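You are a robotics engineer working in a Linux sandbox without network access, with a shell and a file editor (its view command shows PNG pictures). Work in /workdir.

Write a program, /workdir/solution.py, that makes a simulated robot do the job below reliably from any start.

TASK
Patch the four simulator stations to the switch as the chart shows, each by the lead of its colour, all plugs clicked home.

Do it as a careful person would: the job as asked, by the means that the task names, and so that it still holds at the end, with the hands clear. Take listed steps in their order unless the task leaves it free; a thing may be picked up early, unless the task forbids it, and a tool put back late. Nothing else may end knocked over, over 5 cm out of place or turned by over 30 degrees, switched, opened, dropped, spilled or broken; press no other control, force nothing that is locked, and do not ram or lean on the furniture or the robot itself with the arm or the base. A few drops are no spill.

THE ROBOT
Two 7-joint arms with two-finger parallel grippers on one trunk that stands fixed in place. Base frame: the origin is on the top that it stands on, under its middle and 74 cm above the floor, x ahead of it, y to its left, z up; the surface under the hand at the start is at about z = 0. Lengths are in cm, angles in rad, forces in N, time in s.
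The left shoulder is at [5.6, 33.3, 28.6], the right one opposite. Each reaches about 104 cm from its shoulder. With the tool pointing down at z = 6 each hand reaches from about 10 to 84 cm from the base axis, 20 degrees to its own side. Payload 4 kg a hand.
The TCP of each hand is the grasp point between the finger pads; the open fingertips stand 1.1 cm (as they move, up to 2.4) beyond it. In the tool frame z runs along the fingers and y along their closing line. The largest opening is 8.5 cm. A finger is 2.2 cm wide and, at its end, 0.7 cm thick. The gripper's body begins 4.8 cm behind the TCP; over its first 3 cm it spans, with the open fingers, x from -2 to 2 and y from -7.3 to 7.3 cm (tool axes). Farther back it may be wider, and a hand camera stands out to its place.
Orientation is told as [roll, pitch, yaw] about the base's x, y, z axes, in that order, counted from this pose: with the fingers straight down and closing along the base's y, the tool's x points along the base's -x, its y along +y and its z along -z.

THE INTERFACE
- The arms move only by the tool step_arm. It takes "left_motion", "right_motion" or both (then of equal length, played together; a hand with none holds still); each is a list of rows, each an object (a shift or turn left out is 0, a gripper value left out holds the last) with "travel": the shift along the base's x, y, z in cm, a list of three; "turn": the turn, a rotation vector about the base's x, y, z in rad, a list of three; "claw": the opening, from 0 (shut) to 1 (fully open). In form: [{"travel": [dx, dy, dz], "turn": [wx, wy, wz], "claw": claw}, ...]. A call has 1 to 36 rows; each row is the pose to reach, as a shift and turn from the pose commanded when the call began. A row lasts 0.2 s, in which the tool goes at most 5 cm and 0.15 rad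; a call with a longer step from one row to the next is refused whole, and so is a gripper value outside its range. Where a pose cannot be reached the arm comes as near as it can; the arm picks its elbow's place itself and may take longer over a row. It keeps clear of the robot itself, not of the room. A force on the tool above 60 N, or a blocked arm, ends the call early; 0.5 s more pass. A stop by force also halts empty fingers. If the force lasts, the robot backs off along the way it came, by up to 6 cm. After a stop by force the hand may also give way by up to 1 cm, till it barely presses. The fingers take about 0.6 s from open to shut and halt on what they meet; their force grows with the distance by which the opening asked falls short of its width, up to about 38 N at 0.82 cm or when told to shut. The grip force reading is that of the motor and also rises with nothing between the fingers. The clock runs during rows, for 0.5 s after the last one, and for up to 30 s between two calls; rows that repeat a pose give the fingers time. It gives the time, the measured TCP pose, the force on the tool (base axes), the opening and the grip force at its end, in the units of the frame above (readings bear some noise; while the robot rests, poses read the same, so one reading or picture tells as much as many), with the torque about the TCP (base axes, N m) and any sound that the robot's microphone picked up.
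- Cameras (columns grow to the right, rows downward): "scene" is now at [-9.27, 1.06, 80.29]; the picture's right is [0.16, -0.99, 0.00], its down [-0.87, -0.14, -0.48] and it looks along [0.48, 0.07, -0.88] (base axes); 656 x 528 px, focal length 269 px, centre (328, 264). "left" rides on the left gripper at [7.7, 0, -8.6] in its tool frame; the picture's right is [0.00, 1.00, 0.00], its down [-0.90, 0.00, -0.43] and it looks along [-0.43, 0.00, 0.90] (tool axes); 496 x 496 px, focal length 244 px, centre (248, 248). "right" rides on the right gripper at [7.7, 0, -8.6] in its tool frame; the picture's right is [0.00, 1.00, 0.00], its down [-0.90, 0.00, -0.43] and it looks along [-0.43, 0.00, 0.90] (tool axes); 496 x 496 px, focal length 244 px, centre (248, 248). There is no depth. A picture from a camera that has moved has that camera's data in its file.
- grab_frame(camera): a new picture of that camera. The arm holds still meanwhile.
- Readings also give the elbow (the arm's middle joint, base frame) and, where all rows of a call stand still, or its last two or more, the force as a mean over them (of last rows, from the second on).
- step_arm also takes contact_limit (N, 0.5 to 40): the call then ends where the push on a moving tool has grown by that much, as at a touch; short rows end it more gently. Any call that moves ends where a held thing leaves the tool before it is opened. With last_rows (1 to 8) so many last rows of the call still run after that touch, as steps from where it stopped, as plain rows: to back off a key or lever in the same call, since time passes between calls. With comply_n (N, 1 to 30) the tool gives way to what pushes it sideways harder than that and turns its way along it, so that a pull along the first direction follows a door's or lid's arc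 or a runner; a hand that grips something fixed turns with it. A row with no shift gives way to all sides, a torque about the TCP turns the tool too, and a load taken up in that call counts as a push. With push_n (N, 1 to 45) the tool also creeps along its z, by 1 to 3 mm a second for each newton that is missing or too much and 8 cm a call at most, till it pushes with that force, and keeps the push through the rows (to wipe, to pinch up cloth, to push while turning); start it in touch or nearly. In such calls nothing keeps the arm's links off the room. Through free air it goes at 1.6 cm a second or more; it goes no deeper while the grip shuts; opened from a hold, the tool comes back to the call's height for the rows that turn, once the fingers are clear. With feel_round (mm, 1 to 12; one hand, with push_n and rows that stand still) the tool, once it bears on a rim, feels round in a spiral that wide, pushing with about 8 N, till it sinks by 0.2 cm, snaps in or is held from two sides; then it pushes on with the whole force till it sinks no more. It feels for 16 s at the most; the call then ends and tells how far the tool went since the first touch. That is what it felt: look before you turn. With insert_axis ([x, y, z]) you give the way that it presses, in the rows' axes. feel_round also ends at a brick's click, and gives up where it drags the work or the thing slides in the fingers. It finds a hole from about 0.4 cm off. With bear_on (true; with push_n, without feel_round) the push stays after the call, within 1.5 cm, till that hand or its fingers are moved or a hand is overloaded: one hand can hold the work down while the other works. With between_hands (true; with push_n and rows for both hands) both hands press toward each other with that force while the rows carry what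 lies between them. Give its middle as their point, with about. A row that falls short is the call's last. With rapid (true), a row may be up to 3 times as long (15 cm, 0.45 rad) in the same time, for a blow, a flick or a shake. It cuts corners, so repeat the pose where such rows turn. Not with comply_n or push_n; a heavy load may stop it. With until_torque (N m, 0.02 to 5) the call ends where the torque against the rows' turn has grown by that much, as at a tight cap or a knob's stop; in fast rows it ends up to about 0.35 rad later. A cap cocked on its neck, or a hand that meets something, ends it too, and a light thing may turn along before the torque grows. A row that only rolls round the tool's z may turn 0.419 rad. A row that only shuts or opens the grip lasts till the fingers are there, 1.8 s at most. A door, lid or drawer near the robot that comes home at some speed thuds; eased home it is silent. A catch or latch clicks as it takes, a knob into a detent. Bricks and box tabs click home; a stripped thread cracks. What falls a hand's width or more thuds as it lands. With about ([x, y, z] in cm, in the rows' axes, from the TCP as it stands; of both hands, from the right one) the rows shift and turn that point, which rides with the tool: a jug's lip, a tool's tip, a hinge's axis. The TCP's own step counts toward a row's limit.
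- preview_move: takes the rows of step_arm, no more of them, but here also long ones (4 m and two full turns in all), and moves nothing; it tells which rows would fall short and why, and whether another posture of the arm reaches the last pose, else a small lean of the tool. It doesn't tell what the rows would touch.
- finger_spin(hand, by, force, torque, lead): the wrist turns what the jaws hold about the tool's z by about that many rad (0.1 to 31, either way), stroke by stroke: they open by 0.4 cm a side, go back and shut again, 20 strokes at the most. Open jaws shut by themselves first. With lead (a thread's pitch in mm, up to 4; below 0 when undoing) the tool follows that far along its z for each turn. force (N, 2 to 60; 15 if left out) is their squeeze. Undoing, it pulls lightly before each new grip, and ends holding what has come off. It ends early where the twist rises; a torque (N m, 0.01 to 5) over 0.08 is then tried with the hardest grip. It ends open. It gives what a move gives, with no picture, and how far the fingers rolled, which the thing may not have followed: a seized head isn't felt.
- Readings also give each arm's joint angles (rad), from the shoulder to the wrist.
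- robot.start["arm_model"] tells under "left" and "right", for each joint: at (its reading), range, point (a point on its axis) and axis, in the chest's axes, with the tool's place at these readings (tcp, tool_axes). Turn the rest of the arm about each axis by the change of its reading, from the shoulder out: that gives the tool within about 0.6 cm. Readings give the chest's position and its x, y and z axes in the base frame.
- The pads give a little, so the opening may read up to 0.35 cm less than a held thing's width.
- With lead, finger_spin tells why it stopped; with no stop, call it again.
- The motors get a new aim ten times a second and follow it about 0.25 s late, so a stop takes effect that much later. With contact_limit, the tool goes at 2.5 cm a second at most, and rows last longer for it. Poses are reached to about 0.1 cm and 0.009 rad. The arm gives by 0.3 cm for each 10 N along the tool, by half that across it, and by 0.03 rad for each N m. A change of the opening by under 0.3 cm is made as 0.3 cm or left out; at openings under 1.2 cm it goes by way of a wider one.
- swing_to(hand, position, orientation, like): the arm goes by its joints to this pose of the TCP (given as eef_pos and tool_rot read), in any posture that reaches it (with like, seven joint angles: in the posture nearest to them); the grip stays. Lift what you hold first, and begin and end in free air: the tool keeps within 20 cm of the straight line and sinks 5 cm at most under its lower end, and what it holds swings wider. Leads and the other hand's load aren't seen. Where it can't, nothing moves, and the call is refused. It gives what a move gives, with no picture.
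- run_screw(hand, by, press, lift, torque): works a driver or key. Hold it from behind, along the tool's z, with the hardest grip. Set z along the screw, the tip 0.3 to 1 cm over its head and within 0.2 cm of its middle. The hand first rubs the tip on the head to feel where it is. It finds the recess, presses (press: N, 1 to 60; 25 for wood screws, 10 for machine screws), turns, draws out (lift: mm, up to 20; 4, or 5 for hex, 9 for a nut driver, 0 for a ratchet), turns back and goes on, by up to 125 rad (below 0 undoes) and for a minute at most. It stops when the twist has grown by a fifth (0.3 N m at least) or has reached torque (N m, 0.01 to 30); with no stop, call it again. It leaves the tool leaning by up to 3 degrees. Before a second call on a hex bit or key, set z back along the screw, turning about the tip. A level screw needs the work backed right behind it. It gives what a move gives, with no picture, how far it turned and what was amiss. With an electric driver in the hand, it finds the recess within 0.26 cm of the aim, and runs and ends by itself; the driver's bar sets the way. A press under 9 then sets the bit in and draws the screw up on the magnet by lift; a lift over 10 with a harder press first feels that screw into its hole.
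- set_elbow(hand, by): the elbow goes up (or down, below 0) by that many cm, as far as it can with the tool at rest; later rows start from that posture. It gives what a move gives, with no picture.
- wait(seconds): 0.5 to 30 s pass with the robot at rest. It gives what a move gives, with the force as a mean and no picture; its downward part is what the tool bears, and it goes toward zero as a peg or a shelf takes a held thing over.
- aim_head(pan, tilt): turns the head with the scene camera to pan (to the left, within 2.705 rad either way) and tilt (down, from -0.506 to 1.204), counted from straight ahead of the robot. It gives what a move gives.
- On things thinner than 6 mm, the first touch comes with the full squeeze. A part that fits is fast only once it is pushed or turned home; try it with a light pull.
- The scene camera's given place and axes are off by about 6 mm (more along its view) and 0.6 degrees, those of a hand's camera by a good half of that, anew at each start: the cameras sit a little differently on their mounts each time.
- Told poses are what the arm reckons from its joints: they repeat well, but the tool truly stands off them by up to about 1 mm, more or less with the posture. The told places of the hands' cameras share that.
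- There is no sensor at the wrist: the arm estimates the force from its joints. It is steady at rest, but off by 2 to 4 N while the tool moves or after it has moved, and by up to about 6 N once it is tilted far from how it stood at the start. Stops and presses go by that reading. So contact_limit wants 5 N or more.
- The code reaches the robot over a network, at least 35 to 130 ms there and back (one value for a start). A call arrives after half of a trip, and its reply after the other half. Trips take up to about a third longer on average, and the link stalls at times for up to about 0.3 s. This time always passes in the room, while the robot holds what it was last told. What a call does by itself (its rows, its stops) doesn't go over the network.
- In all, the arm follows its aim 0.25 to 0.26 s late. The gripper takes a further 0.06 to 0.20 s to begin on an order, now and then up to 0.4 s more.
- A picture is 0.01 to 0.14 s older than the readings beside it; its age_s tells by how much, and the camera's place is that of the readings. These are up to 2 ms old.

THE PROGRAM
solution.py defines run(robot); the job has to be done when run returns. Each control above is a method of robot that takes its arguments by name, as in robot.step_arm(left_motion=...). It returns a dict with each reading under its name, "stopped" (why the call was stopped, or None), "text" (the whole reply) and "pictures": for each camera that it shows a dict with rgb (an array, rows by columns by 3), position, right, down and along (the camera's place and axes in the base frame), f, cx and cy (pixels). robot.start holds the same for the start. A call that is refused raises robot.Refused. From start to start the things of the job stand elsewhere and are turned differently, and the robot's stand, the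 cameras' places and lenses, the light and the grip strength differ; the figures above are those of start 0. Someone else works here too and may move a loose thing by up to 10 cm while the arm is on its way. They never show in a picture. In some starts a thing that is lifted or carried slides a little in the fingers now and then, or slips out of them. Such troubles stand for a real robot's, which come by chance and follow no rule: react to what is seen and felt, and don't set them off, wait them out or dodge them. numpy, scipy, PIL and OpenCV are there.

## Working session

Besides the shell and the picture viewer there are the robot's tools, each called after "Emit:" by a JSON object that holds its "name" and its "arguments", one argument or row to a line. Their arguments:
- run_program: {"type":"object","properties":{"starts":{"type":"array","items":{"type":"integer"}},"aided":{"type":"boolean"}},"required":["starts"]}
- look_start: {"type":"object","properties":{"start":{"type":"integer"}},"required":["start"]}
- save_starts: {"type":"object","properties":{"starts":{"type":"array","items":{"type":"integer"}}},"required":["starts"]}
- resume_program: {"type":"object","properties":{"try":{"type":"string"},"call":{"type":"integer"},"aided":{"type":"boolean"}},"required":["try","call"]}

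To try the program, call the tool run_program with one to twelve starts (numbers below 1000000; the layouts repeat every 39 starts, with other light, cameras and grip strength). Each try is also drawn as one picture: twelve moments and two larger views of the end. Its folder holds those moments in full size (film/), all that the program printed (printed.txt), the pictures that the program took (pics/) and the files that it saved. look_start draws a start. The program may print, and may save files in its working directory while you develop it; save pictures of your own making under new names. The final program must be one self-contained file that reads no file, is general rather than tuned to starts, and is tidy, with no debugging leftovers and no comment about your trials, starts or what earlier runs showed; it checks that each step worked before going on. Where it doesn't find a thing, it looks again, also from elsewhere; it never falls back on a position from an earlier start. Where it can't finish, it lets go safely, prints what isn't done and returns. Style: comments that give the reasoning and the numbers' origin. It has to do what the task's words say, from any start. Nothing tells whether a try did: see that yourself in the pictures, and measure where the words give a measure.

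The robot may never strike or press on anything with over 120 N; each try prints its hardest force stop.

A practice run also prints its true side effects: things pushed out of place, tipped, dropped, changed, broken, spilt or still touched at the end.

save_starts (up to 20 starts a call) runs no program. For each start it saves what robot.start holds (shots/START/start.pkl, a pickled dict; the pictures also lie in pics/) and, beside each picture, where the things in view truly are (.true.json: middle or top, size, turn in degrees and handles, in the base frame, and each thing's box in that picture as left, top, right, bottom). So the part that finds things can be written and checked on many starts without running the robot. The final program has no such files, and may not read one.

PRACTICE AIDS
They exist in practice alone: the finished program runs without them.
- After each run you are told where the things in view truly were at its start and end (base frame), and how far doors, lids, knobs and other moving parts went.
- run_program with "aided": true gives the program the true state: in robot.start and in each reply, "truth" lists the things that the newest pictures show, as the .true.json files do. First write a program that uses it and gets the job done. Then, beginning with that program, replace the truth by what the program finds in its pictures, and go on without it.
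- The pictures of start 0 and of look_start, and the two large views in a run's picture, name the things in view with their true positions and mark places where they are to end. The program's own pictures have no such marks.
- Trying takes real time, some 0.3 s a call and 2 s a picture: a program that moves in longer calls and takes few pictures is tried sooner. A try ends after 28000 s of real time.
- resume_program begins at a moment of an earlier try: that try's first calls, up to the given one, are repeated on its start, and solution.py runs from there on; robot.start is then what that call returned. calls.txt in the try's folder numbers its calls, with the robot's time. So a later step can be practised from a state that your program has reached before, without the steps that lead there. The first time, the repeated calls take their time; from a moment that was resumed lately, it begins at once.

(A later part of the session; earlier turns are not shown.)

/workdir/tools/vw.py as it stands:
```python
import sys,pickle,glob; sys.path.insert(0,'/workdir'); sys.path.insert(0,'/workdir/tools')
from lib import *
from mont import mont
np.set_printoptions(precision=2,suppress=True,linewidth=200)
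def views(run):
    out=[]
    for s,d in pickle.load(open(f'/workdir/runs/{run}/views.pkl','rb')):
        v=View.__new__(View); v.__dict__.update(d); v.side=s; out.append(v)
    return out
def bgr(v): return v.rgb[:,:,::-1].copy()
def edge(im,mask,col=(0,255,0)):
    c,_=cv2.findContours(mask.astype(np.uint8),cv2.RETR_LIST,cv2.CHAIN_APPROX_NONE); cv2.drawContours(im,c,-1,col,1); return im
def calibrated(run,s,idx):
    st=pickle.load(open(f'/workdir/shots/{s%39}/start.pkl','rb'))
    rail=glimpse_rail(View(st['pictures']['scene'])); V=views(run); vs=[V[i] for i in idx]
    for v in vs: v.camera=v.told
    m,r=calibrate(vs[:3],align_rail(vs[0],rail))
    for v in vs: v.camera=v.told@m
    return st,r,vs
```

Emit:
{"name": "run_program", "arguments": {
  "starts": [1,2,7,8,9,17,16,19,33,36,31,20],
  "aided": true
}}

```text
start 1: the program ran to its end; ended at 935 s after 440 calls; force stops 0; side effects: none; picture: runs/033_start1/film.png
truly, at the start (base frame, cm): red patch lead middle [30.7, 37.8, 0.4]; red network plug middle [30.1, 24.8, 0.7], turned -173.0 degrees; red network plug middle [34.0, 23.9, 0.7], turned -171.0 degrees; yellow patch lead middle [31.5, 3.0, 0.3]; yellow network plug middle [29.5, 16.6, 0.7], turned -1.0 degrees; yellow network plug middle [33.7, 16.6, 0.7], turned -1.0 degrees; green patch lead middle [26.1, 44.9, 0.3]; green network plug middle [23.7, 31.4, 0.7], turned -180.0 degrees; green network plug middle [27.8, 31.5, 0.7], turned 174.0 degrees; purple patch lead middle [31.0, -12.6, 0.3]; purple network plug middle [23.8, -1.0, 0.7], turned 23.0 degrees; purple network plug middle [27.7, 0.7, 0.7], turned 24.0 degrees; patch chart middle [59.6, 17.9, 13.3], turned -90.0 degrees; orange cloth middle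 [34.7, -30.3, 1.9], its own corners [[27.6, -24.1, 2.8], [32.4, -30.0, 0.1], [30.6, -36.3, 0.1], [41.6, -23.2, 0.1]], 27% lying open
truly, at the end (base frame, cm): red patch lead middle [39.3, 23.8, 7.1]; red network plug middle [41.7, 13.8, 6.8], turned 91.0 degrees; red network plug middle [41.7, 27.9, 6.9], turned -91.0 degrees; yellow patch lead middle [39.2, 18.8, 8.2]; yellow network plug middle [41.7, 8.2, 6.8], turned 90.0 degrees; green patch lead middle [40.1, 17.9, 8.5]; green network plug middle [41.7, 2.6, 6.8], turned 90.0 degrees; green network plug middle [41.7, 21.0, 6.8], turned 91.0 degrees; purple patch lead middle [42.2, 12.2, 9.6]; purple network plug middle [41.7, -3.0, 6.8], turned 90.0 degrees; purple network plug middle [41.7, 31.2, 6.9], turned 90.0 degrees; teal caddy middle [33.4, -62.5, 1.4], turned -90.0 degrees; lens brush middle [29.9, -47.0, 4.8], turned -90.0 degrees; small spray bottle middle [36.6, -47.0, 5.0], turned -90.0 degrees; air duster can middle [23.3, -47.0, 5.0], turned -90.0 degrees; swab tube middle [43.3, -47.0, 4.0], turned -90.0 degrees
 934.9 #440 v96 END filled [0, 1, 2, 4, 5, 6, 7, 8] setbacks 2

start 2: the program ran to its end; ended at 1948 s after 961 calls; force stops 2, the hardest at 60 N; side effects: none; picture: runs/033_start2/film.png
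truly, at the start (base frame, cm): red patch lead middle [25.7, 26.7, 0.3]; red network plug middle [26.2, 11.9, 0.7], turned -175.0 degrees; red network plug middle [28.5, 15.3, 0.7], turned 171.0 degrees; yellow patch lead middle [22.6, -10.7, 0.3]; yellow network plug middle [24.8, 3.0, 0.7], turned -32.0 degrees; yellow network plug middle [28.4, 0.8, 0.7], turned -32.0 degrees; green patch lead middle [23.5, 22.9, 1.6]; green network plug middle [13.9, 13.2, 0.7], turned -158.0 degrees; green network plug middle [18.7, 10.4, 0.7], turned 156.0 degrees; purple patch lead middle [16.5, -16.7, 0.3]; purple network plug middle [14.8, -3.2, 0.7], turned -1.0 degrees; purple network plug middle [19.0, -3.3, 0.7], turned -1.0 degrees; patch chart middle [56.2, 5.2, 13.3], turned -89.0 degrees
truly, at the end (base frame, cm): red patch lead middle [34.7, 17.0, 10.1]; red network plug middle [36.7, 17.8, 6.8], turned -89.0 degrees; red network plug middle [36.7, 3.9, 6.8], turned 90.0 degrees; yellow patch lead middle [35.8, 6.3, 10.8]; yellow network plug middle [36.7, 24.6, 6.8], turned 91.0 degrees; yellow network plug middle [36.7, -1.8, 6.8], turned 89.0 degrees; green patch lead middle [32.8, 3.1, 6.5]; green network plug middle [36.7, -7.4, 6.8], turned 90.0 degrees; green network plug middle [36.7, 11.0, 6.8], turned -89.0 degrees; purple patch lead middle [36.7, 2.9, 9.5]; purple network plug middle [36.7, -13.0, 6.8], turned 89.0 degrees; purple network plug middle [36.7, 21.2, 6.8], turned 89.0 degrees; small spray bottle middle [31.6, -57.0, 5.0], turned -90.0 degrees; lens brush middle [24.9, -57.0, 4.8], turned -90.0 degrees; swab tube middle [38.3, -57.0, 4.0], turned -90.0 degrees; teal caddy middle [28.3, -72.5, 1.4], turned -90.0 degrees
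1948.3 #961 v198 END filled [0, 1, 2, 4, 5, 6, 7, 8] setbacks 15

start 7: the program ran to its end; ended at 946 s after 424 calls; force stops 0; side effects: none; picture: runs/033_start7/film.png
truly, at the start (base frame, cm): red patch lead middle [28.2, 30.4, 0.3]; red network plug middle [24.8, 17.2, 0.7], turned 174.0 degrees; red network plug middle [28.9, 16.8, 0.7], turned 174.0 degrees; yellow patch lead middle [30.0, -17.6, 0.5]; yellow network plug middle [25.5, -4.6, 0.7], turned 10.0 degrees; yellow network plug middle [29.6, -3.9, 0.7], turned 13.0 degrees; green patch lead middle [16.8, 34.4, 0.2]; green network plug middle [16.4, 20.7, 0.7], turned -173.0 degrees; green network plug middle [20.6, 21.2, 0.7], turned -173.0 degrees; purple patch lead middle [27.5, -11.0, 0.3]; purple network plug middle [20.0, 0.5, 0.7], turned 22.0 degrees; purple network plug middle [23.8, 2.2, 0.7], turned 25.0 degrees; patch chart middle [57.1, 7.7, 13.3], turned -92.0 degrees
truly, at the end (base frame, cm): red patch lead middle [36.2, 18.6, 6.3]; red network plug middle [36.7, 4.0, 6.8], turned 90.0 degrees; red network plug middle [36.7, 17.8, 6.8], turned 90.0 degrees; yellow patch lead middle [35.1, 8.6, 7.5]; yellow network plug middle [36.7, 24.6, 6.8], turned 90.0 degrees; yellow network plug middle [36.7, -1.8, 6.8], turned 90.0 degrees; green patch lead middle [34.2, 5.8, 7.4]; green network plug middle [36.7, -7.4, 6.8], turned 90.0 degrees; green network plug middle [36.6, 10.9, 7.0], turned 90.0 degrees; purple patch lead middle [38.5, 3.9, 15.7]; purple network plug middle [36.7, -13.0, 6.7], turned 91.0 degrees; purple network plug middle [36.7, 21.2, 6.8], turned 90.0 degrees; small spray bottle middle [31.6, -57.0, 5.0], turned -90.0 degrees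; lens brush middle [24.9, -57.0, 4.8], turned -90.0 degrees; swab tube middle [38.3, -57.0, 4.0], turned -90.0 degrees; teal caddy middle [28.3, -72.5, 1.4], turned -90.0 degrees
 945.5 #424 v94 END filled [0, 1, 2, 4, 5, 6, 7, 8] setbacks 2

start 8: the program ran to its end; ended at 1983 s after 870 calls; force stops 0; side effects: none; picture: runs/033_start8/film.png
truly, at the start (base frame, cm): red patch lead middle [34.3, 32.0, 0.3]; red network plug middle [31.1, 18.7, 0.7], turned 175.0 degrees; red network plug middle [35.3, 18.4, 0.7], turned 175.0 degrees; yellow patch lead middle [32.5, -9.5, 0.3]; yellow network plug middle [29.8, 4.0, 0.7], turned 3.0 degrees; yellow network plug middle [34.0, 4.2, 0.7], turned 3.0 degrees; green patch lead middle [19.8, 28.7, 0.3]; green network plug middle [21.9, 15.2, 0.7], turned -162.0 degrees; green network plug middle [25.9, 16.5, 0.7], turned -162.0 degrees; purple patch lead middle [26.2, -1.3, 0.3]; purple network plug middle [27.0, 10.1, 0.7], turned 15.0 degrees; purple network plug middle [31.0, 11.2, 0.7], turned 15.0 degrees; patch chart middle [61.1, 15.4, 13.3], turned -89.0 degrees
truly, at the end (base frame, cm): red patch lead middle [48.9, 16.8, 15.6]; red network plug middle [41.7, 22.8, 6.8], turned 90.0 degrees; yellow patch lead middle [40.7, 13.5, 9.3]; yellow network plug middle [41.7, 29.7, 6.8], turned -90.0 degrees; yellow network plug middle [41.7, 3.2, 6.8], turned 91.0 degrees; green patch lead middle [40.3, 11.2, 7.6]; green network plug middle [41.7, -2.4, 6.8], turned 89.0 degrees; green network plug middle [41.7, 16.0, 6.8], turned 90.0 degrees; purple patch lead middle [41.6, 7.0, 9.0]; purple network plug middle [41.7, -8.0, 6.8], turned 90.0 degrees; purple network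 plug middle [41.7, 26.2, 6.8], turned 91.0 degrees; teal caddy middle [33.4, -67.5, 1.4], turned -90.0 degrees; lens brush middle [29.9, -52.0, 4.8], turned -90.0 degrees; air duster can middle [23.3, -52.0, 5.0], turned -90.0 degrees; small spray bottle middle [36.6, -52.0, 5.0], turned -90.0 degrees; swab tube middle [43.3, -52.0, 4.0], turned -90.0 degrees
1982.7 #870 v216 END filled [0, 1, 2, 4, 5, 6, 7, 8] setbacks 22

start 9: the program ran to its end; ended at 1276 s after 533 calls; force stops 0; side effects: none; picture: runs/033_start9/film.png
truly, at the start (base frame, cm): red patch lead middle [32.9, 32.3, 0.3]; red network plug middle [31.2, 19.0, 0.7], turned 175.0 degrees; red network plug middle [35.4, 18.7, 0.7], turned 175.0 degrees; yellow patch lead middle [27.7, 0.0, 0.3]; yellow network plug middle [30.1, 13.5, 0.7], turned -19.0 degrees; yellow network plug middle [34.1, 12.2, 0.7], turned -19.0 degrees; green patch lead middle [31.6, 40.5, 0.2]; green network plug middle [28.1, 27.2, 0.7], turned 174.0 degrees; green network plug middle [32.3, 26.8, 0.7], turned 174.0 degrees; purple patch lead middle [32.4, -13.7, 0.3]; purple network plug middle [28.2, -0.7, 0.7], turned 10.0 degrees; purple network plug middle [32.3, 0.0, 0.7], turned 10.0 degrees; patch chart middle [61.9, 19.7, 13.3], turned -90.0 degrees; orange cloth middle [34.7, -35.3, 1.9], its own corners [[27.6, -29.1, 2.8], [32.4, -35.0, 0.1], [30.6, -41.3, 0.1], [41.6, -28.2, 0.1]], 27% lying open
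truly, at the end (base frame, cm): red patch lead middle [40.7, 18.6, 9.5]; red network plug middle [41.7, 22.7, 6.9], turned -90.0 degrees; red network plug middle [41.7, 8.8, 6.8], turned 91.0 degrees; yellow patch lead middle [39.8, 12.6, 9.5]; yellow network plug middle [41.7, 29.6, 6.8], turned 90.0 degrees; yellow network plug middle [41.7, 3.2, 6.8], turned 90.0 degrees; green patch lead middle [40.5, 12.5, 9.2]; green network plug middle [41.7, -2.4, 6.8], turned 89.0 degrees; green network plug middle [41.7, 16.0, 6.8], turned 90.0 degrees; purple patch lead middle [41.3, 7.0, 9.3]; purple network plug middle [41.7, 26.2, 6.8], turned 90.0 degrees; purple network plug middle [41.7, -8.0, 6.8], turned 90.0 degrees; teal caddy middle [33.3, -67.5, 1.4], turned -90.0 degrees; lens brush middle [29.9, -52.0, 4.8], turned -90.0 degrees; air duster can middle [23.3, -52.0, 5.0], turned -90.0 degrees; small spray bottle middle [36.6, -52.0, 5.0], turned -90.0 degrees
1275.8 #533 v113 END filled [0, 1, 2, 4, 5, 6, 7, 8] setbacks 6

start 17: the program ran to its end; ended at 1561 s after 663 calls; force stops 0; side effects: none; picture: runs/033_start17/film.png
truly, at the start (base frame, cm): red patch lead middle [22.7, 26.6, 0.3]; red network plug middle [20.5, 13.1, 0.7], turned 179.0 degrees; red network plug middle [24.7, 13.0, 0.7], turned 180.0 degrees; yellow patch lead middle [20.1, -12.2, 0.3]; yellow network plug middle [20.5, 1.4, 0.7], turned -7.0 degrees; yellow network plug middle [24.6, 0.7, 0.7], turned -15.0 degrees; green patch lead middle [19.8, 38.2, 0.3]; green network plug middle [12.7, 26.5, 0.7], turned 153.0 degrees; green network plug middle [16.5, 25.0, 0.7], turned 159.0 degrees; purple patch lead middle [14.0, -8.6, 0.3]; purple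 network plug middle [12.5, 5.2, 0.7], turned -1.0 degrees; purple network plug middle [16.5, 4.6, 0.7], turned -5.0 degrees; patch chart middle [51.6, 18.2, 13.3], turned -86.0 degrees
truly, at the end (base frame, cm): red patch lead middle [39.7, 16.2, 13.8]; red network plug middle [31.7, 22.8, 6.8], turned 90.0 degrees; yellow patch lead middle [31.1, 13.6, 8.6]; yellow network plug middle [31.7, 29.6, 6.8], turned -90.0 degrees; green patch lead middle [31.2, 9.0, 8.5]; green network plug middle [31.7, -2.4, 6.8], turned 90.0 degrees; green network plug middle [31.7, 16.1, 6.8], turned -90.0 degrees; purple patch lead middle [30.7, 7.4, 9.4]; purple network plug middle [31.7, 26.2, 6.8], turned 90.0 degrees; teal caddy middle [23.4, -67.5, 1.4], turned -90.0 degrees; swab tube middle [33.3, -52.0, 4.0], turned -90.0 degrees; small spray bottle middle [26.6, -52.0, 5.0], turned -90.0 degrees; lens brush middle [19.9, -52.0, 4.8], turned -90.0 degrees; air duster can middle [13.3, -52.0, 5.0], turned -90.0 degrees; yellow stop collar middle [34.1, -94.3, 0.5], turned -90.0 degrees; orange cloth middle [24.7, -35.3, 1.9], its own corners [[17.6, -29.1, 2.8], [22.4, -35.0, 0.1], [20.6, -41.3, 0.1], [31.6, -28.2, 0.1]], 27% lying open
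1560.8 #663 v138 END filled [0, 1, 2, 4, 5, 6, 7, 8] setbacks 8

start 16: the program ran to its end; ended at 2301 s after 1293 calls; force stops 0; side effects: none; picture: runs/033_start16/film.png
truly, at the start (base frame, cm): red patch lead middle [26.6, 23.3, 0.3]; red network plug middle [25.6, 9.7, 0.7], turned -175.0 degrees; red network plug middle [29.8, 10.0, 0.7], turned -175.0 degrees; yellow patch lead middle [24.6, -19.6, 0.5]; yellow network plug middle [25.5, -5.9, 0.7], turned -15.0 degrees; yellow network plug middle [29.6, -7.0, 0.7], turned -10.0 degrees; green patch lead middle [18.9, 34.0, 0.3]; green network plug middle [16.3, 20.6, 0.7], turned 178.0 degrees; green network plug middle [20.5, 20.4, 0.7], turned 178.0 degrees; purple patch lead middle [24.9, -12.9, 0.3]; purple network plug middle [15.0, -3.4, 0.7], turned 37.0 degrees; purple network plug middle [18.3, -0.9, 0.7], turned 37.0 degrees; patch chart middle [55.8, 0.1, 13.3], turned -86.0 degrees
truly, at the end (base frame, cm): red patch lead middle [35.7, 18.6, 6.3]; red network plug middle [36.7, 4.0, 6.9], turned 90.0 degrees; red network plug middle [36.7, 17.9, 6.8], turned 91.0 degrees; yellow patch lead middle [42.7, 9.3, 4.2]; yellow network plug middle [44.0, -13.1, 0.7], turned -173.0 degrees; yellow network plug middle [36.7, 24.8, 7.3], turned 90.0 degrees; green patch lead middle [34.9, 5.9, 7.6]; green network plug middle [36.6, 10.9, 7.0], turned 90.0 degrees; green network plug middle [36.7, -7.4, 6.8], turned -90.0 degrees; purple patch lead middle [40.3, 4.1, 9.8]; purple network plug middle [38.9, -14.0, 6.9], turned 53.0 degrees; purple network plug middle [36.7, 21.2, 6.8], turned 90.0 degrees; patch chart middle [55.8, 0.1, 13.3], turned -86.0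 degrees; orange cloth middle [29.7, -40.3, 1.9], its own corners [[22.6, -34.1, 2.8], [27.4, -40.0, 0.1], [25.6, -46.3, 0.1], [36.6, -33.2, 0.1]], 27% lying open
2300.9 #1294 v408 END filled [1, 2, 4, 5, 7, 8] setbacks 50

start 19: the program ran to its end; ended at 2300 s after 1104 calls; force stops 1, the hardest at 60 N; side effects: none; picture: runs/033_start19/film.png
truly, at the start (base frame, cm): red patch lead middle [35.1, 29.4, 0.3]; red network plug middle [30.0, 16.8, 0.7], turned 167.0 degrees; red network plug middle [34.1, 15.7, 0.7], turned 167.0 degrees; yellow patch lead middle [28.8, -15.1, 0.4]; yellow network plug middle [30.2, -0.5, 0.7], turned -8.0 degrees; yellow network plug middle [33.9, -3.7, 0.7], turned -6.0 degrees; green patch lead middle [29.5, 24.8, 0.4]; green network plug middle [20.6, 15.1, 0.7], turned 150.0 degrees; green network plug middle [23.5, 12.0, 0.7], turned 146.0 degrees; purple patch lead middle [29.1, -16.1, 0.5]; purple network plug middle [21.2, -4.4, 0.7], turned 25.0 degrees; purple network plug middle [25.3, -3.4, 0.7], turned 31.0 degrees; patch chart middle [60.1, 10.7, 13.3], turned -87.0 degrees
truly, at the end (base frame, cm): red patch lead middle [39.7, 16.5, 7.4]; red network plug middle [41.7, 3.9, 6.8], turned 90.0 degrees; red network plug middle [41.7, 17.8, 6.8], turned 90.0 degrees; yellow patch lead middle [38.5, 2.2, 5.9]; yellow network plug middle [41.7, -1.8, 6.8], turned 89.0 degrees; yellow network plug middle [28.5, 5.9, 0.7], turned -169.0 degrees; green patch lead middle [42.0, 18.5, 6.3]; green network plug middle [41.7, 11.0, 6.8], turned 90.0 degrees; green network plug middle [48.5, 16.4, 1.1], turned 160.0 degrees; purple patch lead middle [41.1, 2.5, 8.7]; purple network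 plug middle [41.7, -13.0, 6.8], turned 90.0 degrees; purple network plug middle [41.7, 21.2, 6.8], turned 90.0 degrees; patch chart middle [60.1, 10.7, 13.3], turned -87.0 degrees
2300.2 #1105 v256 END filled [1, 2, 5, 6, 8] setbacks 29

start 33: the program ran to its end; ended at 2305 s after 1065 calls; force stops 0; side effects: net lead red is still touched; net lead yellow is still touched; net lead purple is still touched; picture: runs/033_start33/film.png
truly, at the start (base frame, cm): red patch lead middle [26.9, 29.6, 0.3]; red network plug middle [25.4, 16.0, 0.7], turned -177.0 degrees; red network plug middle [29.6, 16.2, 0.7], turned -177.0 degrees; yellow patch lead middle [26.3, -15.0, 0.4]; yellow network plug middle [25.8, -1.4, 0.7], turned -8.0 degrees; yellow network plug middle [29.9, -1.7, 0.7], turned -6.0 degrees; green patch lead middle [19.8, 33.1, 0.3]; green network plug middle [17.0, 19.7, 0.7], turned 177.0 degrees; green network plug middle [21.2, 19.5, 0.7], turned 177.0 degrees; purple patch lead middle [23.9, -13.0, 0.4]; purple network plug middle [18.2, -0.8, 0.7], turned 8.0 degrees; purple network plug middle [22.1, 0.7, 0.7], turned 17.0 degrees; patch chart middle [55.7, 7.4, 13.3], turned -92.0 degrees
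truly, at the end (base frame, cm): red patch lead middle [30.2, 10.4, 5.6]; red network plug middle [36.7, 3.9, 6.8], turned 90.0 degrees; red network plug middle [27.2, 15.2, 2.0], turned 170.0 degrees; yellow patch lead middle [32.5, 10.8, 7.4]; yellow network plug middle [36.7, 24.6, 6.8], turned 90.0 degrees; yellow network plug middle [36.7, -1.8, 6.8], turned 89.0 degrees; green patch lead middle [33.3, 4.9, 8.3]; green network plug middle [36.7, -7.4, 6.8], turned 91.0 degrees; green network plug middle [36.7, 11.0, 6.8], turned 90.0 degrees; purple patch lead middle [29.5, 12.7, 5.2]; purple network plug middle [30.0, 12.0, 1.2], turned -33.0 degrees; purple network plug middle [36.5, 21.0, 6.9], turned 91.0 degrees; patch chart middle [55.7, 7.4, 13.3], turned -92.0 degrees
2305.0 #1066 v279 END filled [0, 1, 4, 5, 6, 7] setbacks 23

start 36: the program ran to its end; ended at 1707 s after 713 calls; force stops 0; side effects: none; picture: runs/033_start36/film.png
truly, at the start (base frame, cm): red patch lead middle [31.3, 35.9, 0.4]; red network plug middle [29.9, 22.2, 0.7], turned -176.0 degrees; red network plug middle [34.1, 22.6, 0.7], turned -175.0 degrees; yellow patch lead middle [29.4, -13.9, 0.5]; yellow network plug middle [30.8, -0.3, 0.7], turned -18.0 degrees; yellow network plug middle [34.9, -1.3, 0.7], turned -10.0 degrees; green patch lead middle [26.4, 38.7, 0.3]; green network plug middle [22.2, 25.2, 0.7], turned 169.0 degrees; green network plug middle [25.4, 25.7, 0.7], turned 167.0 degrees; purple patch lead middle [29.9, -6.4, 0.3]; purple network plug middle [20.5, 3.6, 0.7], turned 35.0 degrees; purple network plug middle [23.9, 6.0, 0.7], turned 33.0 degrees; patch chart middle [61.7, 11.4, 13.3], turned -90.0 degrees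; orange cloth middle [34.7, -35.3, 1.9], its own corners [[27.6, -29.1, 2.8], [32.4, -35.0, 0.1], [30.6, -41.3, 0.1], [41.6, -28.2, 0.1]], 27% lying open
truly, at the end (base frame, cm): red patch lead middle [46.7, 16.6, 8.0]; red network plug middle [41.7, 8.8, 6.8], turned 91.0 degrees; red network plug middle [41.7, 22.8, 6.8], turned 89.0 degrees; yellow patch lead middle [40.6, 13.3, 7.6]; yellow network plug middle [41.7, 29.6, 6.8], turned 90.0 degrees; yellow network plug middle [41.7, 3.2, 6.8], turned 90.0 degrees; green patch lead middle [39.4, 11.0, 6.7]; green network plug middle [41.7, -2.3, 6.8], turned 90.0 degrees; green network plug middle [41.7, 16.0, 6.8], turned 91.0 degrees; purple patch lead middle [40.9, 8.2, 11.7]; purple network plug middle [41.7, 26.2, 6.8], turned 89.0 degrees; purple network plug middle [41.7, -8.0, 6.8], turned 91.0 degrees; teal caddy middle [33.4, -67.5, 1.4], turned -90.0 degrees; lens brush middle [29.9, -52.0, 4.8], turned -90.0 degrees; air duster can middle [23.3, -52.0, 5.0], turned -90.0 degrees; small spray bottle middle [36.6, -52.0, 5.0], turned -90.0 degrees
1707.0 #713 v166 END filled [0, 1, 2, 4, 5, 6, 7, 8] setbacks 13

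start 31: the program ran to its end; ended at 2301 s after 1190 calls; force stops 0; side effects: none; picture: runs/033_start31/film.png
truly, at the start (base frame, cm): red patch lead middle [31.3, 58.6, 0.3]; red network plug middle [30.9, 44.9, 0.7], turned -173.0 degrees; red network plug middle [35.1, 45.5, 0.7], turned -173.0 degrees; yellow patch lead middle [31.7, 15.9, 0.3]; yellow network plug middle [31.2, 29.6, 0.7], turned -6.0 degrees; yellow network plug middle [35.3, 29.1, 0.7], turned -7.0 degrees; green patch lead middle [14.6, 58.4, 0.3]; green network plug middle [22.4, 47.1, 0.7], turned -154.0 degrees; purple patch lead middle [20.1, 19.5, 0.3]; purple network plug middle [20.5, 33.2, 0.7], turned -11.0 degrees; purple network plug middle [24.6, 32.4, 0.7], turned -11.0 degrees; orange cloth middle [34.7, -5.3, 1.9], its own corners [[27.6, 0.9, 2.8], [32.4, -5.0, 0.1], [30.6, -11.3, 0.1], [41.6, 1.8, 0.1]], 27% lying open; small spray bottle middle [36.6, -22.0, 5.0], turned -90.0 degrees; swab tube middle [43.3, -22.0, 4.0], turned -90.0 degrees; lens brush middle [29.9, -22.0, 4.8], turned -90.0 degrees; air duster can middle [23.3, -22.0, 5.0], turned -90.0 degrees
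truly, at the end (base frame, cm): red patch lead middle [39.1, 51.7, 9.5]; red network plug middle [41.7, 38.8, 6.8], turned -90.0 degrees; red network plug middle [41.7, 52.8, 6.8], turned -90.0 degrees; yellow patch lead middle [49.3, 44.2, 5.8]; yellow network plug middle [49.9, 22.4, 0.7], turned 179.0 degrees; yellow network plug middle [41.7, 59.6, 6.8], turned 90.0 degrees; green patch lead middle [33.8, 37.8, 11.3]; green network plug middle [41.7, 27.6, 6.8], turned -90.0 degrees; green network plug middle [41.7, 46.0, 6.8], turned -89.0 degrees; purple patch lead middle [41.5, 39.1, 10.5]; purple network plug middle [41.7, 22.0, 6.8], turned -90.0 degrees; purple network plug middle [41.6, 56.2, 6.8], turned 89.0 degrees; patch chart middle [61.6, 31.0, 13.3], turned -87.0 degrees; orange cloth middle [34.7, -5.3, 1.9], its own corners [[27.6, 0.9, 2.8], [32.4, -5.0, 0.1], [30.6, -11.3, 0.1], [41.6, 1.8, 0.1]], 27% lying open; yellow stop collar middle [44.1, -64.3, 0.5], turned -90.0 degrees; swab tube middle [43.3, -22.0, 4.0], turned -90.0 degrees
2301.1 #1191 v381 END filled [0, 1, 2, 4, 5, 7, 8] setbacks 51

start 20: the program ran to its end; ended at 2273 s after 1025 calls; force stops 0; side effects: none; picture: runs/033_start20/film.png
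truly, at the start (base frame, cm): red patch lead middle [30.7, 30.5, 0.3]; red network plug middle [29.4, 16.9, 0.7], turned -177.0 degrees; red network plug middle [33.6, 17.2, 0.7], turned -177.0 degrees; yellow patch lead middle [33.6, -5.8, 0.3]; yellow network plug middle [31.6, 7.8, 0.7], turned 0.0 degrees; yellow network plug middle [35.8, 7.7, 0.7], turned 0.0 degrees; green patch lead middle [19.0, 25.8, 0.3]; green network plug middle [21.8, 12.4, 0.7], turned -159.0 degrees; green network plug middle [25.7, 13.8, 0.7], turned -159.0 degrees; purple patch lead middle [23.5, -11.3, 0.3]; purple network plug middle [18.8, 1.6, 0.7], turned 11.0 degrees; purple network plug middle [23.0, 2.4, 0.7], turned 11.0 degrees; patch chart middle [61.9, 9.5, 13.3], turned -93.0 degrees; orange cloth middle [34.7, -35.3, 1.9], its own corners [[27.6, -29.1, 2.8], [32.4, -35.0, 0.1], [30.6, -41.3, 0.1], [41.6, -28.2, 0.1]], 27% lying open
truly, at the end (base frame, cm): red patch lead middle [48.0, 16.5, 16.9]; red network plug middle [41.7, 22.8, 6.8], turned 90.0 degrees; red network plug middle [41.7, 8.8, 6.8], turned 90.0 degrees; yellow patch lead middle [39.7, 13.4, 8.6]; yellow network plug middle [41.7, 29.6, 6.8], turned 89.0 degrees; yellow network plug middle [41.7, 3.2, 6.8], turned 90.0 degrees; green patch lead middle [39.9, 10.9, 7.0]; green network plug middle [41.7, -2.4, 6.8], turned 90.0 degrees; purple patch lead middle [40.6, 7.6, 9.0]; purple network plug middle [41.7, 26.1, 6.9], turned 90.0 degrees; purple network plug middle [41.7, -8.0, 6.8], turned 88.0 degrees; teal caddy middle [33.3, -67.5, 1.4], turned -90.0 degrees; lens brush middle [29.9, -52.0, 4.8], turned -90.0 degrees; air duster can middle [23.3, -52.0, 5.0], turned -90.0 degrees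; small spray bottle middle [36.6, -52.0, 5.0], turned -90.0 degrees; swab tube middle [43.3, -52.0, 4.0], turned -90.0 degrees
2273.1 #1025 v236 END filled [0, 1, 2, 4, 5, 6, 7, 8] setbacks 19
```

```bash
cd /workdir; python tools/att.py 033_start16 42 | cut -c1-170; python tools/att.py 033_start19 | cut -c1-170
```

```text
== 033_start16 [36.74, 11.05]
  68 v15 red (-7,11) h-84 p0 r0 T0 r-62 p2F w1.40 est(-0.1,-0.2,1.0) OK
 134 v22 red (-12,11) h-121 p-0 r0 T0 l38 p5F
 168 v25 red (-12,11) h-121 p-0 r0 T0 l38 p5F w1.28 >p5R OK
 233 v32 yel (-7,-8) h80 p-0 r-0 T1 l-54 p6F w1.40 est(-0.6,0.0,1.1) NOSNAP NOSNAP NOCLICK
 348 v39 yel (-12,-6) h135 p-0 r-0 T0 l54 p6F w1.32 CLASS
 394 v44 yel (-1,-1,z7.2) h76 p-1 r-16 T8 l38/-0.28 p6F ref w1.32 >p0L OK
 529 v61 yel (18,-2,z17.7) h-93 p8 r-44 T? l38/0.40 p6R MOVED nofit
 575 v67 yel (0,25,z7.4) h-27 p-90 r-32 T? l30 p6R w1.48 >p6F plug_in-touch tug tug tug tug
 641 v72 yel NEITHER
 663 v79 yel NEITHER
 683 v85 yel MISSED
 728 v91 yel NEITHER
 746 v97 yel MISSED
 791 v103 gre (-16,21) h-92 p0 r0 T0 r70 p4F
 816 v106 gre (-16,21) h-91 p0 r0 T0 r70 p4F ref ref NOWAY
 849 v109 gre (-20,21) h-91 p0 r0 T0 r70/-0.13 p4F ref w1.44 OK
 938 v116 gre (-16,18) h-153 p-0 r90 T0 r62 p7R w1.32 CLASS
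 990 v121 gre (-16,18) h-153 p-0 r90 T0 r-62 p7R w1.28 OK
1067 v127 pur (-18,-2) h125 p-0 r-0 T0 r38 p1F w1.40 OK
1139 v134 pur (-25,0) h-155 p0 r90 T0 r38 p8R w1.40 CLASS
1194 v139 pur (-25,0) h-155 p0 r0 T0 l54 p8F
1215 v142 pur (-26,0) h-155 p0 r-0 T0 l54 p8F w1.40 OK
1270 v148 yel NEITHER
1292 v154 yel NEITHER
1353 v170 yel (7,-11,z2.0) h-76 p-20 r105 T? l38/-0.24 p6F | (7,-11,z2.0) h-76 p-20 r105 T? l62/-0.12 spot(-11,3) travel-short tug POP#700
     OUT yellow
1415 v176 inspect filled [1, 2, 4, 5, 7, 8] latches 6 (1.5s)
1429 v179 yel (-0,24,z8.1) h127 p-82 r124 T85 l24 p6F PREVIEW
1525 v193 yel NEITHER
1553 v202 yel (0,25,z8.0) h42 p-82 r-137 T85 r30 p6F
1594 v207 yel (-0,25,z8.0) h56 p-90 r62 T85 r24 p6F MET
1643 v212 yel (-0,25,z8.9) h108 p-79 r-84 T87 r38/-0.19 p6F MISSED
1711 v224 yel NEITHER
1735 v230 yel NEITHER
1755 v236 yel NEITHER
1774 v242 yel NEITHER
1793 v248 yel NEITHER
1813 v254 yel NEITHER
1832 v260 yel NEITHER
1851 v266 yel NEITHER
1869 v272 yel NEITHER
1888 v278 yel NEITHER
== 033_start19 [41.53, 10.94]
  70 v15 red (-7,16) h-102 p-0 r-0 T0 r70 p2F w1.41 CLASS
 114 v20 red (-7,16) h-102 p-0 r0 T0 r70 p2F w1.41 CLASS
 158 v25 red (-8,16) h-101 p-0 r0 T0 r70 p2F | (-8,16) h-101 p-0 r0 T0 r80 spot(-11,10) w1.41 laid
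 213 v30 red (-12,10) h-111 p-0 r0 T0 r62 p2F w1.41 OK
 281 v37 red (-15,15) h-119 p-2 r52 T0 r-62/-0.41 p5R w1.52 ASKEW
 335 v42 red (-15,15) h-119 p-0 r90 T1 l38 p5R
 356 v44 red (-15,15) h-121 p-0 r0 T1 l38 p5F w1.41 OK
 416 v50 gre (-19,12) h-144 p-0 r-0 T0 r62 p4F
 444 v53 gre (-19,12) h-142 p-0 r0 T0 r54 p4F w1.41 est(0.7,-0.0,0.9) NOSNAP NOSNAP NOCLICK
 552 v59 gre (-23,14) h-160 p-0 r0 T0 r46 p4F w1.41 est(-0.6,0.0,0.9) NOSNAP NOSNAP NOCLICK
 670 v68 gre (1,11,z7.5) h174 p-79 r-1 T? r62 p4F w1.44 plug_in-touch
 717 v73 gre (1,11,z7.5) h104 p-82 r14 T? r38 p4F MET tug tug tug
 772 v78 gre (1,11,z7.5) h135 p-82 r-39 T? r-54 p4F w1.52 onward_route-touch
 835 v83 gre (-8,5) h-135 p-7 r0 T8 r70 p4F | (-8,5) h-135 p-7 r0 T8 r80 spot(-15,7) w1.41 est(-0.7,0.1,1.3) est(-0.2,0.1,1.0) NOSNAP NOSNAP NOCLICK back_away-short
 970 v93 gre (-1,11,z8.1) h-149 p-82 r37 T86 r-62 p4F MET
1055 v104 gre MISSED
1145 v118 gre (0,11,z8.1) h177 p-63 r-2 T86 r54 p4F w1.41 plug_in-touch
1184 v123 pur (-16,-4) h119 p-4 r-7 T2 l54/-0.12 p8F
1212 v126 pur (-20,-5) h114 p-0 r-0 T0 l54 p8F w1.41 est(0.3,0.1,0.5) OK
1272 v133 pur (-15,-4) h133 p-0 r-0 T1 r38 p1F
1297 v136 pur (-15,-5) h134 p-0 r-0 T1 r38 p1F w1.41 OK
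1383 v143 yel (-3,5,z5.8) h97 p-19 r-7 T21 r46/-0.11 p6F MET
1422 v148 yel (-3,5,z5.6) h95 p-19 r-8 T20 r38/-0.24 p6F MET
1461 v153 yel (-3,5,z5.4) h96 p-20 r-7 T21 r46/-0.38 p6F | (-3,5,z5.4) h96 p-20 r-7 T21 r62/-0.38 spot(-11,7) MET
1502 v158 yel (-13,3) h100 p-3 r-7 T0 r54/-0.12 p6F | (-13,3) h100 p-3 r-7 T0 r80/-0.12 spot(-11,7) w1.44 OK
1569 v165 yel (-4,4,z3.5) h106 p-41 r28 T45 r38 p0F | (-4,4,z3.5) h106 p-41 r28 T45 r80 spot(-11,7) MET
1614 v170 yel (-4,4,z3.7) h105 p-42 r44 T45 r30/-0.30 p0F | (-4,4,z3.7) h105 p-42 r44 T45 r80/-0.30 spot(-11,7) w1.41 est(0.1,-0.5,1.4) est(0.2,-0.8,1.4) NOCLICK
1743 v180 yel (-5,2,z2.9) h82 p-62 r-19 T62 r24/-0.14 p0F | (-5,2,z2.9) h82 p-62 r-19 T62 r62/-0.14 spot(-15,7) w1.28 CLASS
1790 v185 yel (-5,2,z2.9) h81 p-64 r-19 T64 r30/-0.13 p0F | (-5,2,z2.9) h81 p-64 r-19 T64 r62/-0.13 spot(-15,7) w1.31 laid
1843 v190 yel (-14,6,z1.1) h110 p-5 r-14 T0 r30/-0.24 p0F w1.31 CLASS
1880 v195 yel (-14,5,z1.1) h110 p-5 r-16 T0 r24/-0.28 p0F w1.31 CLASS
1947 v206 gre (0,11,z7.9) h180 p-76 r1 T87 r54 p4F MET
2001 v213 gre (-0,11,z7.3) h-0 p-90 r118 T? r46 p4F MOVED 0.36/0.28
2043 v217 gre (-0,11,z7.3) h-1 p-62 r10 T? r46 p4F | (-0,11,z7.3) h-1 p-62 r10 T? r62 spot(-12,17) MOVED 0.39/0.27
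2096 v223 gre (0,11,z7.3) h-138 p-82 r35 T? r70 p4F | (0,11,z7.3) h-138 p-82 r35 T? r62 spot(-12,17) MET
2145 v230 gre NEITHER
2183 v240 gre (-0,11,z7.7) h-162 p-90 r10 T? r54 p4F MET
2229 v247 gre (-0,11,z7.4) h-11 p-79 r-12 T? r46 p4F MET
2273 v254 gre (-0,11,z7.5) h-72 p-90 r-79 T? r62 p4F MET
```

```bash
cd /workdir; sed -n '/^ 233/,/^ 641/p' runs/033_start16/log.txt | grep -v look_again | cut -c1-290
```

```text
 233.2 #122 v32 look_for yellow left ['[25.45 -6.58  0.68] nose[ 0.25  0.97 -0.  ] roll-0', '[29.59 -7.73  0.67] nose[ 0.17  0.99 -0.  ] roll-0'] T[(array([25.5, -5.9,  0.7]), -15, 88, 1.4), (array([29.6, -7. ,  0.7]), -10, 89, 1.4)] (1.9s)
 233.2 #122 v32 way_to_port left plug[30. -8.] port 6 lean -54 roll -0.00 cost 9.0 [-1.  0.] way[1.74 0.  ] (1.0s)
 252.2 #131 v34 grip w 1.40 tip[0.01 0.   0.38] lean53.8 (1.0s)
 252.2 #132 v34 onward_route port 6 seat[-1.  0.] run 4.0 way[1.74 0.  ] (0.1s)
 256.3 #134 v35 check_hold tip[ 0.23 -0.01  0.39] lean54.1 mis 0.09/0.07 at [29.6  -7.34  9.16] T[(array([29.6, -7. ,  9.1]), -9, 89, 9.8)] (0.1s)
 262.9 #137 v36 check_hold tip[0.33 0.01 0.41] lean54.2 mis 0.25/0.24 at [32.91 -1.8   8.47] T[(array([32.9, -1.8,  8. ]), 90, 2, 9.9)] (0.1s)
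 278.6 #139 v36     step_arm {'push_n': 10, 'feel_round': 4, 'insert_axis': [0, 0, -1]} stopped in row 5 (left hand): it sank and bears again, or is held from two sides; the commanded pose is now the measured one ['the left tool went since the first touch: [-0.7, 0.08, -0.73]'] ['F[ 0.  -0
 278.6 #139 v36     SEAT est [-0.63  0.04  1.13]
 281.9 #142 v36 is_held_sideways True 0.21 (0.0s)
 296.8 #157 v36 press_down NOSNAP F[ 1.4 -0.8  5.6] (0.0s)
 299.8 #160 v36 is_held_sideways True 0.16 (0.0s)
 325.8 #185 v36 press_down NOSNAP F[ 0.5 -2.6  6.6] (0.1s)
 325.8 #185 v36 push_from_behind done (0.1s)
 325.8 #185 v36 SETBACK in push_home : the yellow plug did not click home  mis 0.25/0.24
 333.4 #188 v36 withdraw to [31.1  -1.77 17.91] (0.0s)
 348.0 #194 v39 look_for yellow left ['[24.79 -6.46  0.67] nose[-0.7   0.71 -0.  ] roll-0'] T[(array([24.3, -6. ,  0.7]), 96, 90, 1.4), (array([36.1, -0.8,  7.1]), 116, 82, 8.1)] (1.2s)
 348.0 #194 v39 way_to_port left plug[25. -6.] port 6 lean 54 roll -0.00 cost 6.5 [-1.  0.] way[0.8 0. ] (1.1s)
 371.5 #202 v41 grip w 1.32 tip[-0.01 -0.    0.37] lean53.8 (1.2s)
 371.5 #202 v41 SETBACK in onward_route : as it is held, the yellow plug can't reach a port  mis 0.08/0.05
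 385.8 #206 v41 withdraw to [11.31 -7.53 16.4 ] (0.0s)
 390.6 #210 v43 in_port yellow 6 [-0.03  0.15 -1.35] 0.59/0.29 T[(array([36.1, -0.8,  7.1]), 116, 82, 8.1)] (0.2s)
 394.9 #212 v44 look_for yellow left ['[24.83 -6.51  0.7 ] nose[-0.69  0.72 -0.04] roll-2', '[35.93 -1.47  7.25] nose[ 0.25  0.97 -0.01] roll-16'] T[(array([24.2, -6. ,  0.7]), 111, 90, 1.4), (array([36.1, -0.8,  7.1]), 116, 82, 8.1)] (2.0s)
 394.9 #212 v44 way_to_port left plug[36. -1.] port 6 lean 38 roll -0.28 cost 4.6 [-1.  0.] way[1.68 0.  ] (0.5s)
 403.1 #215 v44 REFUSAL swing_to left it found no way there; nothing moved from [0.559, 0.222, -0.876, 0.67, -0.389, 0.894, -0.141] like [0.493, 1.217, -1.744, 0.806, -0.868, 0.777, -0.851]
 425.3 #225 v46 grip w 1.32 tip[ 0.14 -0.    0.51] lean38.3 (1.9s)
 425.3 #226 v46 onward_route port 0 seat[0. 1.] run 4.0 way[0.17 0.7 ] (0.2s)
 427.7 #228 v47 check_hold tip[-0.   -0.01  0.51] lean38.2 mis 0.07/0.04 at [36.23 -0.58 11.23] T[(array([36.1, -0.7, 11.2]), 143, 84, 12.2)] (0.1s)
 440.2 #230 v48 check_hold tip[0.11 0.02 0.51] lean38.2 mis 0.07/0.04 at [32.78 24.58  8.53] T[(array([32.8, 24.5,  8.6]), 89, 2, 10.5)] (0.1s)
 452.1 #232 v48     step_arm {'push_n': 10, 'feel_round': 4, 'insert_axis': [0, 0, -1]} stopped in row 5 (left hand): it sank and bears again, or is held from two sides; the commanded pose is now the measured one ['the left tool went since the first touch: [-0.07, 0.25, -0.55]'] ['F[ 2.  -
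 452.1 #232 v48     SEAT est [-0.19  0.18  0.38]
 457.0 #237 v48     step_arm {} None ['heard: snap'] ['F[-0.3  1.3 21.9] at[36.65 26.87  9.02] w1.32']
 458.0 #238 v48 press_down snap (0.0s)
 458.0 #238 v48 push_home DONE yellow 0 (0.2s)
 469.0 #242 v48 withdraw to [36.43 36.31 26.01] (0.0s)
 529.0 #276 v61 look_for yellow left ['[54.98 -2.01 17.73] nose[-0.05 -0.99  0.14] roll-44'] T[(array([ 45.9, -11.1,   0.7]), -161, 90, 1.4)] (7.1s)
 529.0 #276 v61 way_to_port left plug[55. -2.] port 6 lean 38 roll 0.40 cost 9.9 [-0. -1.] way[0.23 0.  ] (3.7s)
 539.2 #281 v62 withdraw to [54.25 -0.03 23.34] (0.0s)
 575.8 #294 v67 look_for yellow left ['[36.78 24.66  7.36] nose[ 0.02 -0.01 -1.  ] roll-32'] T[(array([ 45.9, -11.1,   0.7]), -161, 90, 1.4)] (2.4s)
 575.8 #294 v67 way_to_port left plug[37. 25.] port 6 lean 30 roll 0.02 cost 3.7 [-0. -1.] way[-0.02  0.  ] (1.4s)
 604.1 #303 v69 grip w 1.48 tip[ 0.13 -0.    0.66] lean29.8 (0.9s)
 605.3 #305 v69 onward_route port 6 seat[-1.  0.] run 4.0 way[-1.57  0.  ] (0.1s)
 606.9 #306 v69     step_arm {'contact_limit': 15} stopped in row 2 (left hand): the force on the tool changed by as much as was asked; the commanded pose now lies on the row's line, as far along as the tool got [] ['F[0.7 1.5 3.6] at[36.95 23.25 10.61] w1.32']
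 606.9 #306 v69 SETBACK in plug_in : the left arm was stopped in row 2 (left hand): the force on the tool changed by as much as was asked; the commanded pose now lies on the row's line, as far along as the tool got  mis 0.29/0.22
 608.9 #308 v69     step_arm {'contact_limit': 8} stopped in row 3 (left hand): the force on the tool changed by as much as was asked; the commanded pose now lies on the row's line, as far along as the tool got [] ['F[6.8 1.  3.9] at[36.99 23.   10.41] w1.32']
 612.0 #310 v69     step_arm {'contact_limit': 11} stopped in row 2 (left hand): the force on the tool changed by as much as was asked; the commanded pose now lies on the row's line, as far along as the tool got [] ['F[4.  1.2 2.2] at[35.97 23.08 10.62] w2.44']
 614.8 #312 v69     step_arm {'contact_limit': 11} stopped in row 2 (left hand): the force on the tool changed by as much as was asked; the commanded pose now lies on the row's line, as far along as the tool got [] ['F[ 4.9 -1.5  0.8] at[35.97 22.8  10.61] w2.44']
 617.5 #314 v69     step_arm {'contact_limit': 11} stopped in row 2 (left hand): the force on the tool changed by as much as was asked; the commanded pose now lies on the row's line, as far along as the tool got [] ['F[ 2.9 -1.7  1. ] at[36.09 23.43 10.41] w2.44']
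 620.3 #316 v69     step_arm {'contact_limit': 11} stopped in row 2 (left hand): the force on the tool changed by as much as was asked; the commanded pose now lies on the row's line, as far along as the tool got [] ['F[ 2.8 -1.9  1.6] at[35.82 22.61 10.35] w2.40']
 625.2 #318 v69 withdraw to [37.01 23.02 18.1 ] (0.1s)
 641.2 #327 v72 look_for yellow left ['[54.83 10.42 17.09] nose[ 0.35  0.87 -0.35] roll35'] T[(array([ 44. , -12.9,   0.7]), -172, 90, 1.3), (array([36.5, 24.6,  7.4]), 90, 8, 9.4)] (2.2s)
```

```bash
cd /workdir; ls runs/033_start16/film | head -20; cat tools/sv.py; cd tools; python sv.py '033_start16:36,37,38,44,47,48,49,50,52' 3 0.8
```

```text
00_0s.png
01_52s.png
02_127s.png
03_207s.png
04_327s.png
05_519s.png
06_800s.png
07_987s.png
08_1224s.png
09_1517s.png
10_2076s.png
11_2301s.png
# sv.py RUN 'idx list (1-based as in the log: vN = picture N)' cols scale [crop x0,y0,x1,y1]
from vw import *
ims=[]
cols=int(sys.argv[2]); k=float(sys.argv[3]); crop=eval(sys.argv[4]) if len(sys.argv)>4 else (0,0,496,496)
for item in sys.argv[1].split(';'):
    run,idx=item.split(':'); V=views(run)
    for i in eval('['+idx+']'):
        im=bgr(V[i-1 if i>0 else i])[crop[1]:crop[3],crop[0]:crop[2]]
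        im=cv2.resize(im,None,fx=k,fy=k,interpolation=cv2.INTER_AREA if k<1 else cv2.INTER_CUBIC); cv2.putText(im,f'{run[9:]}:{i}',(3,14),0,.5,(0,0,255),2); ims.append(im)
mont(ims,cols,'/workdir/v/a.png')
```

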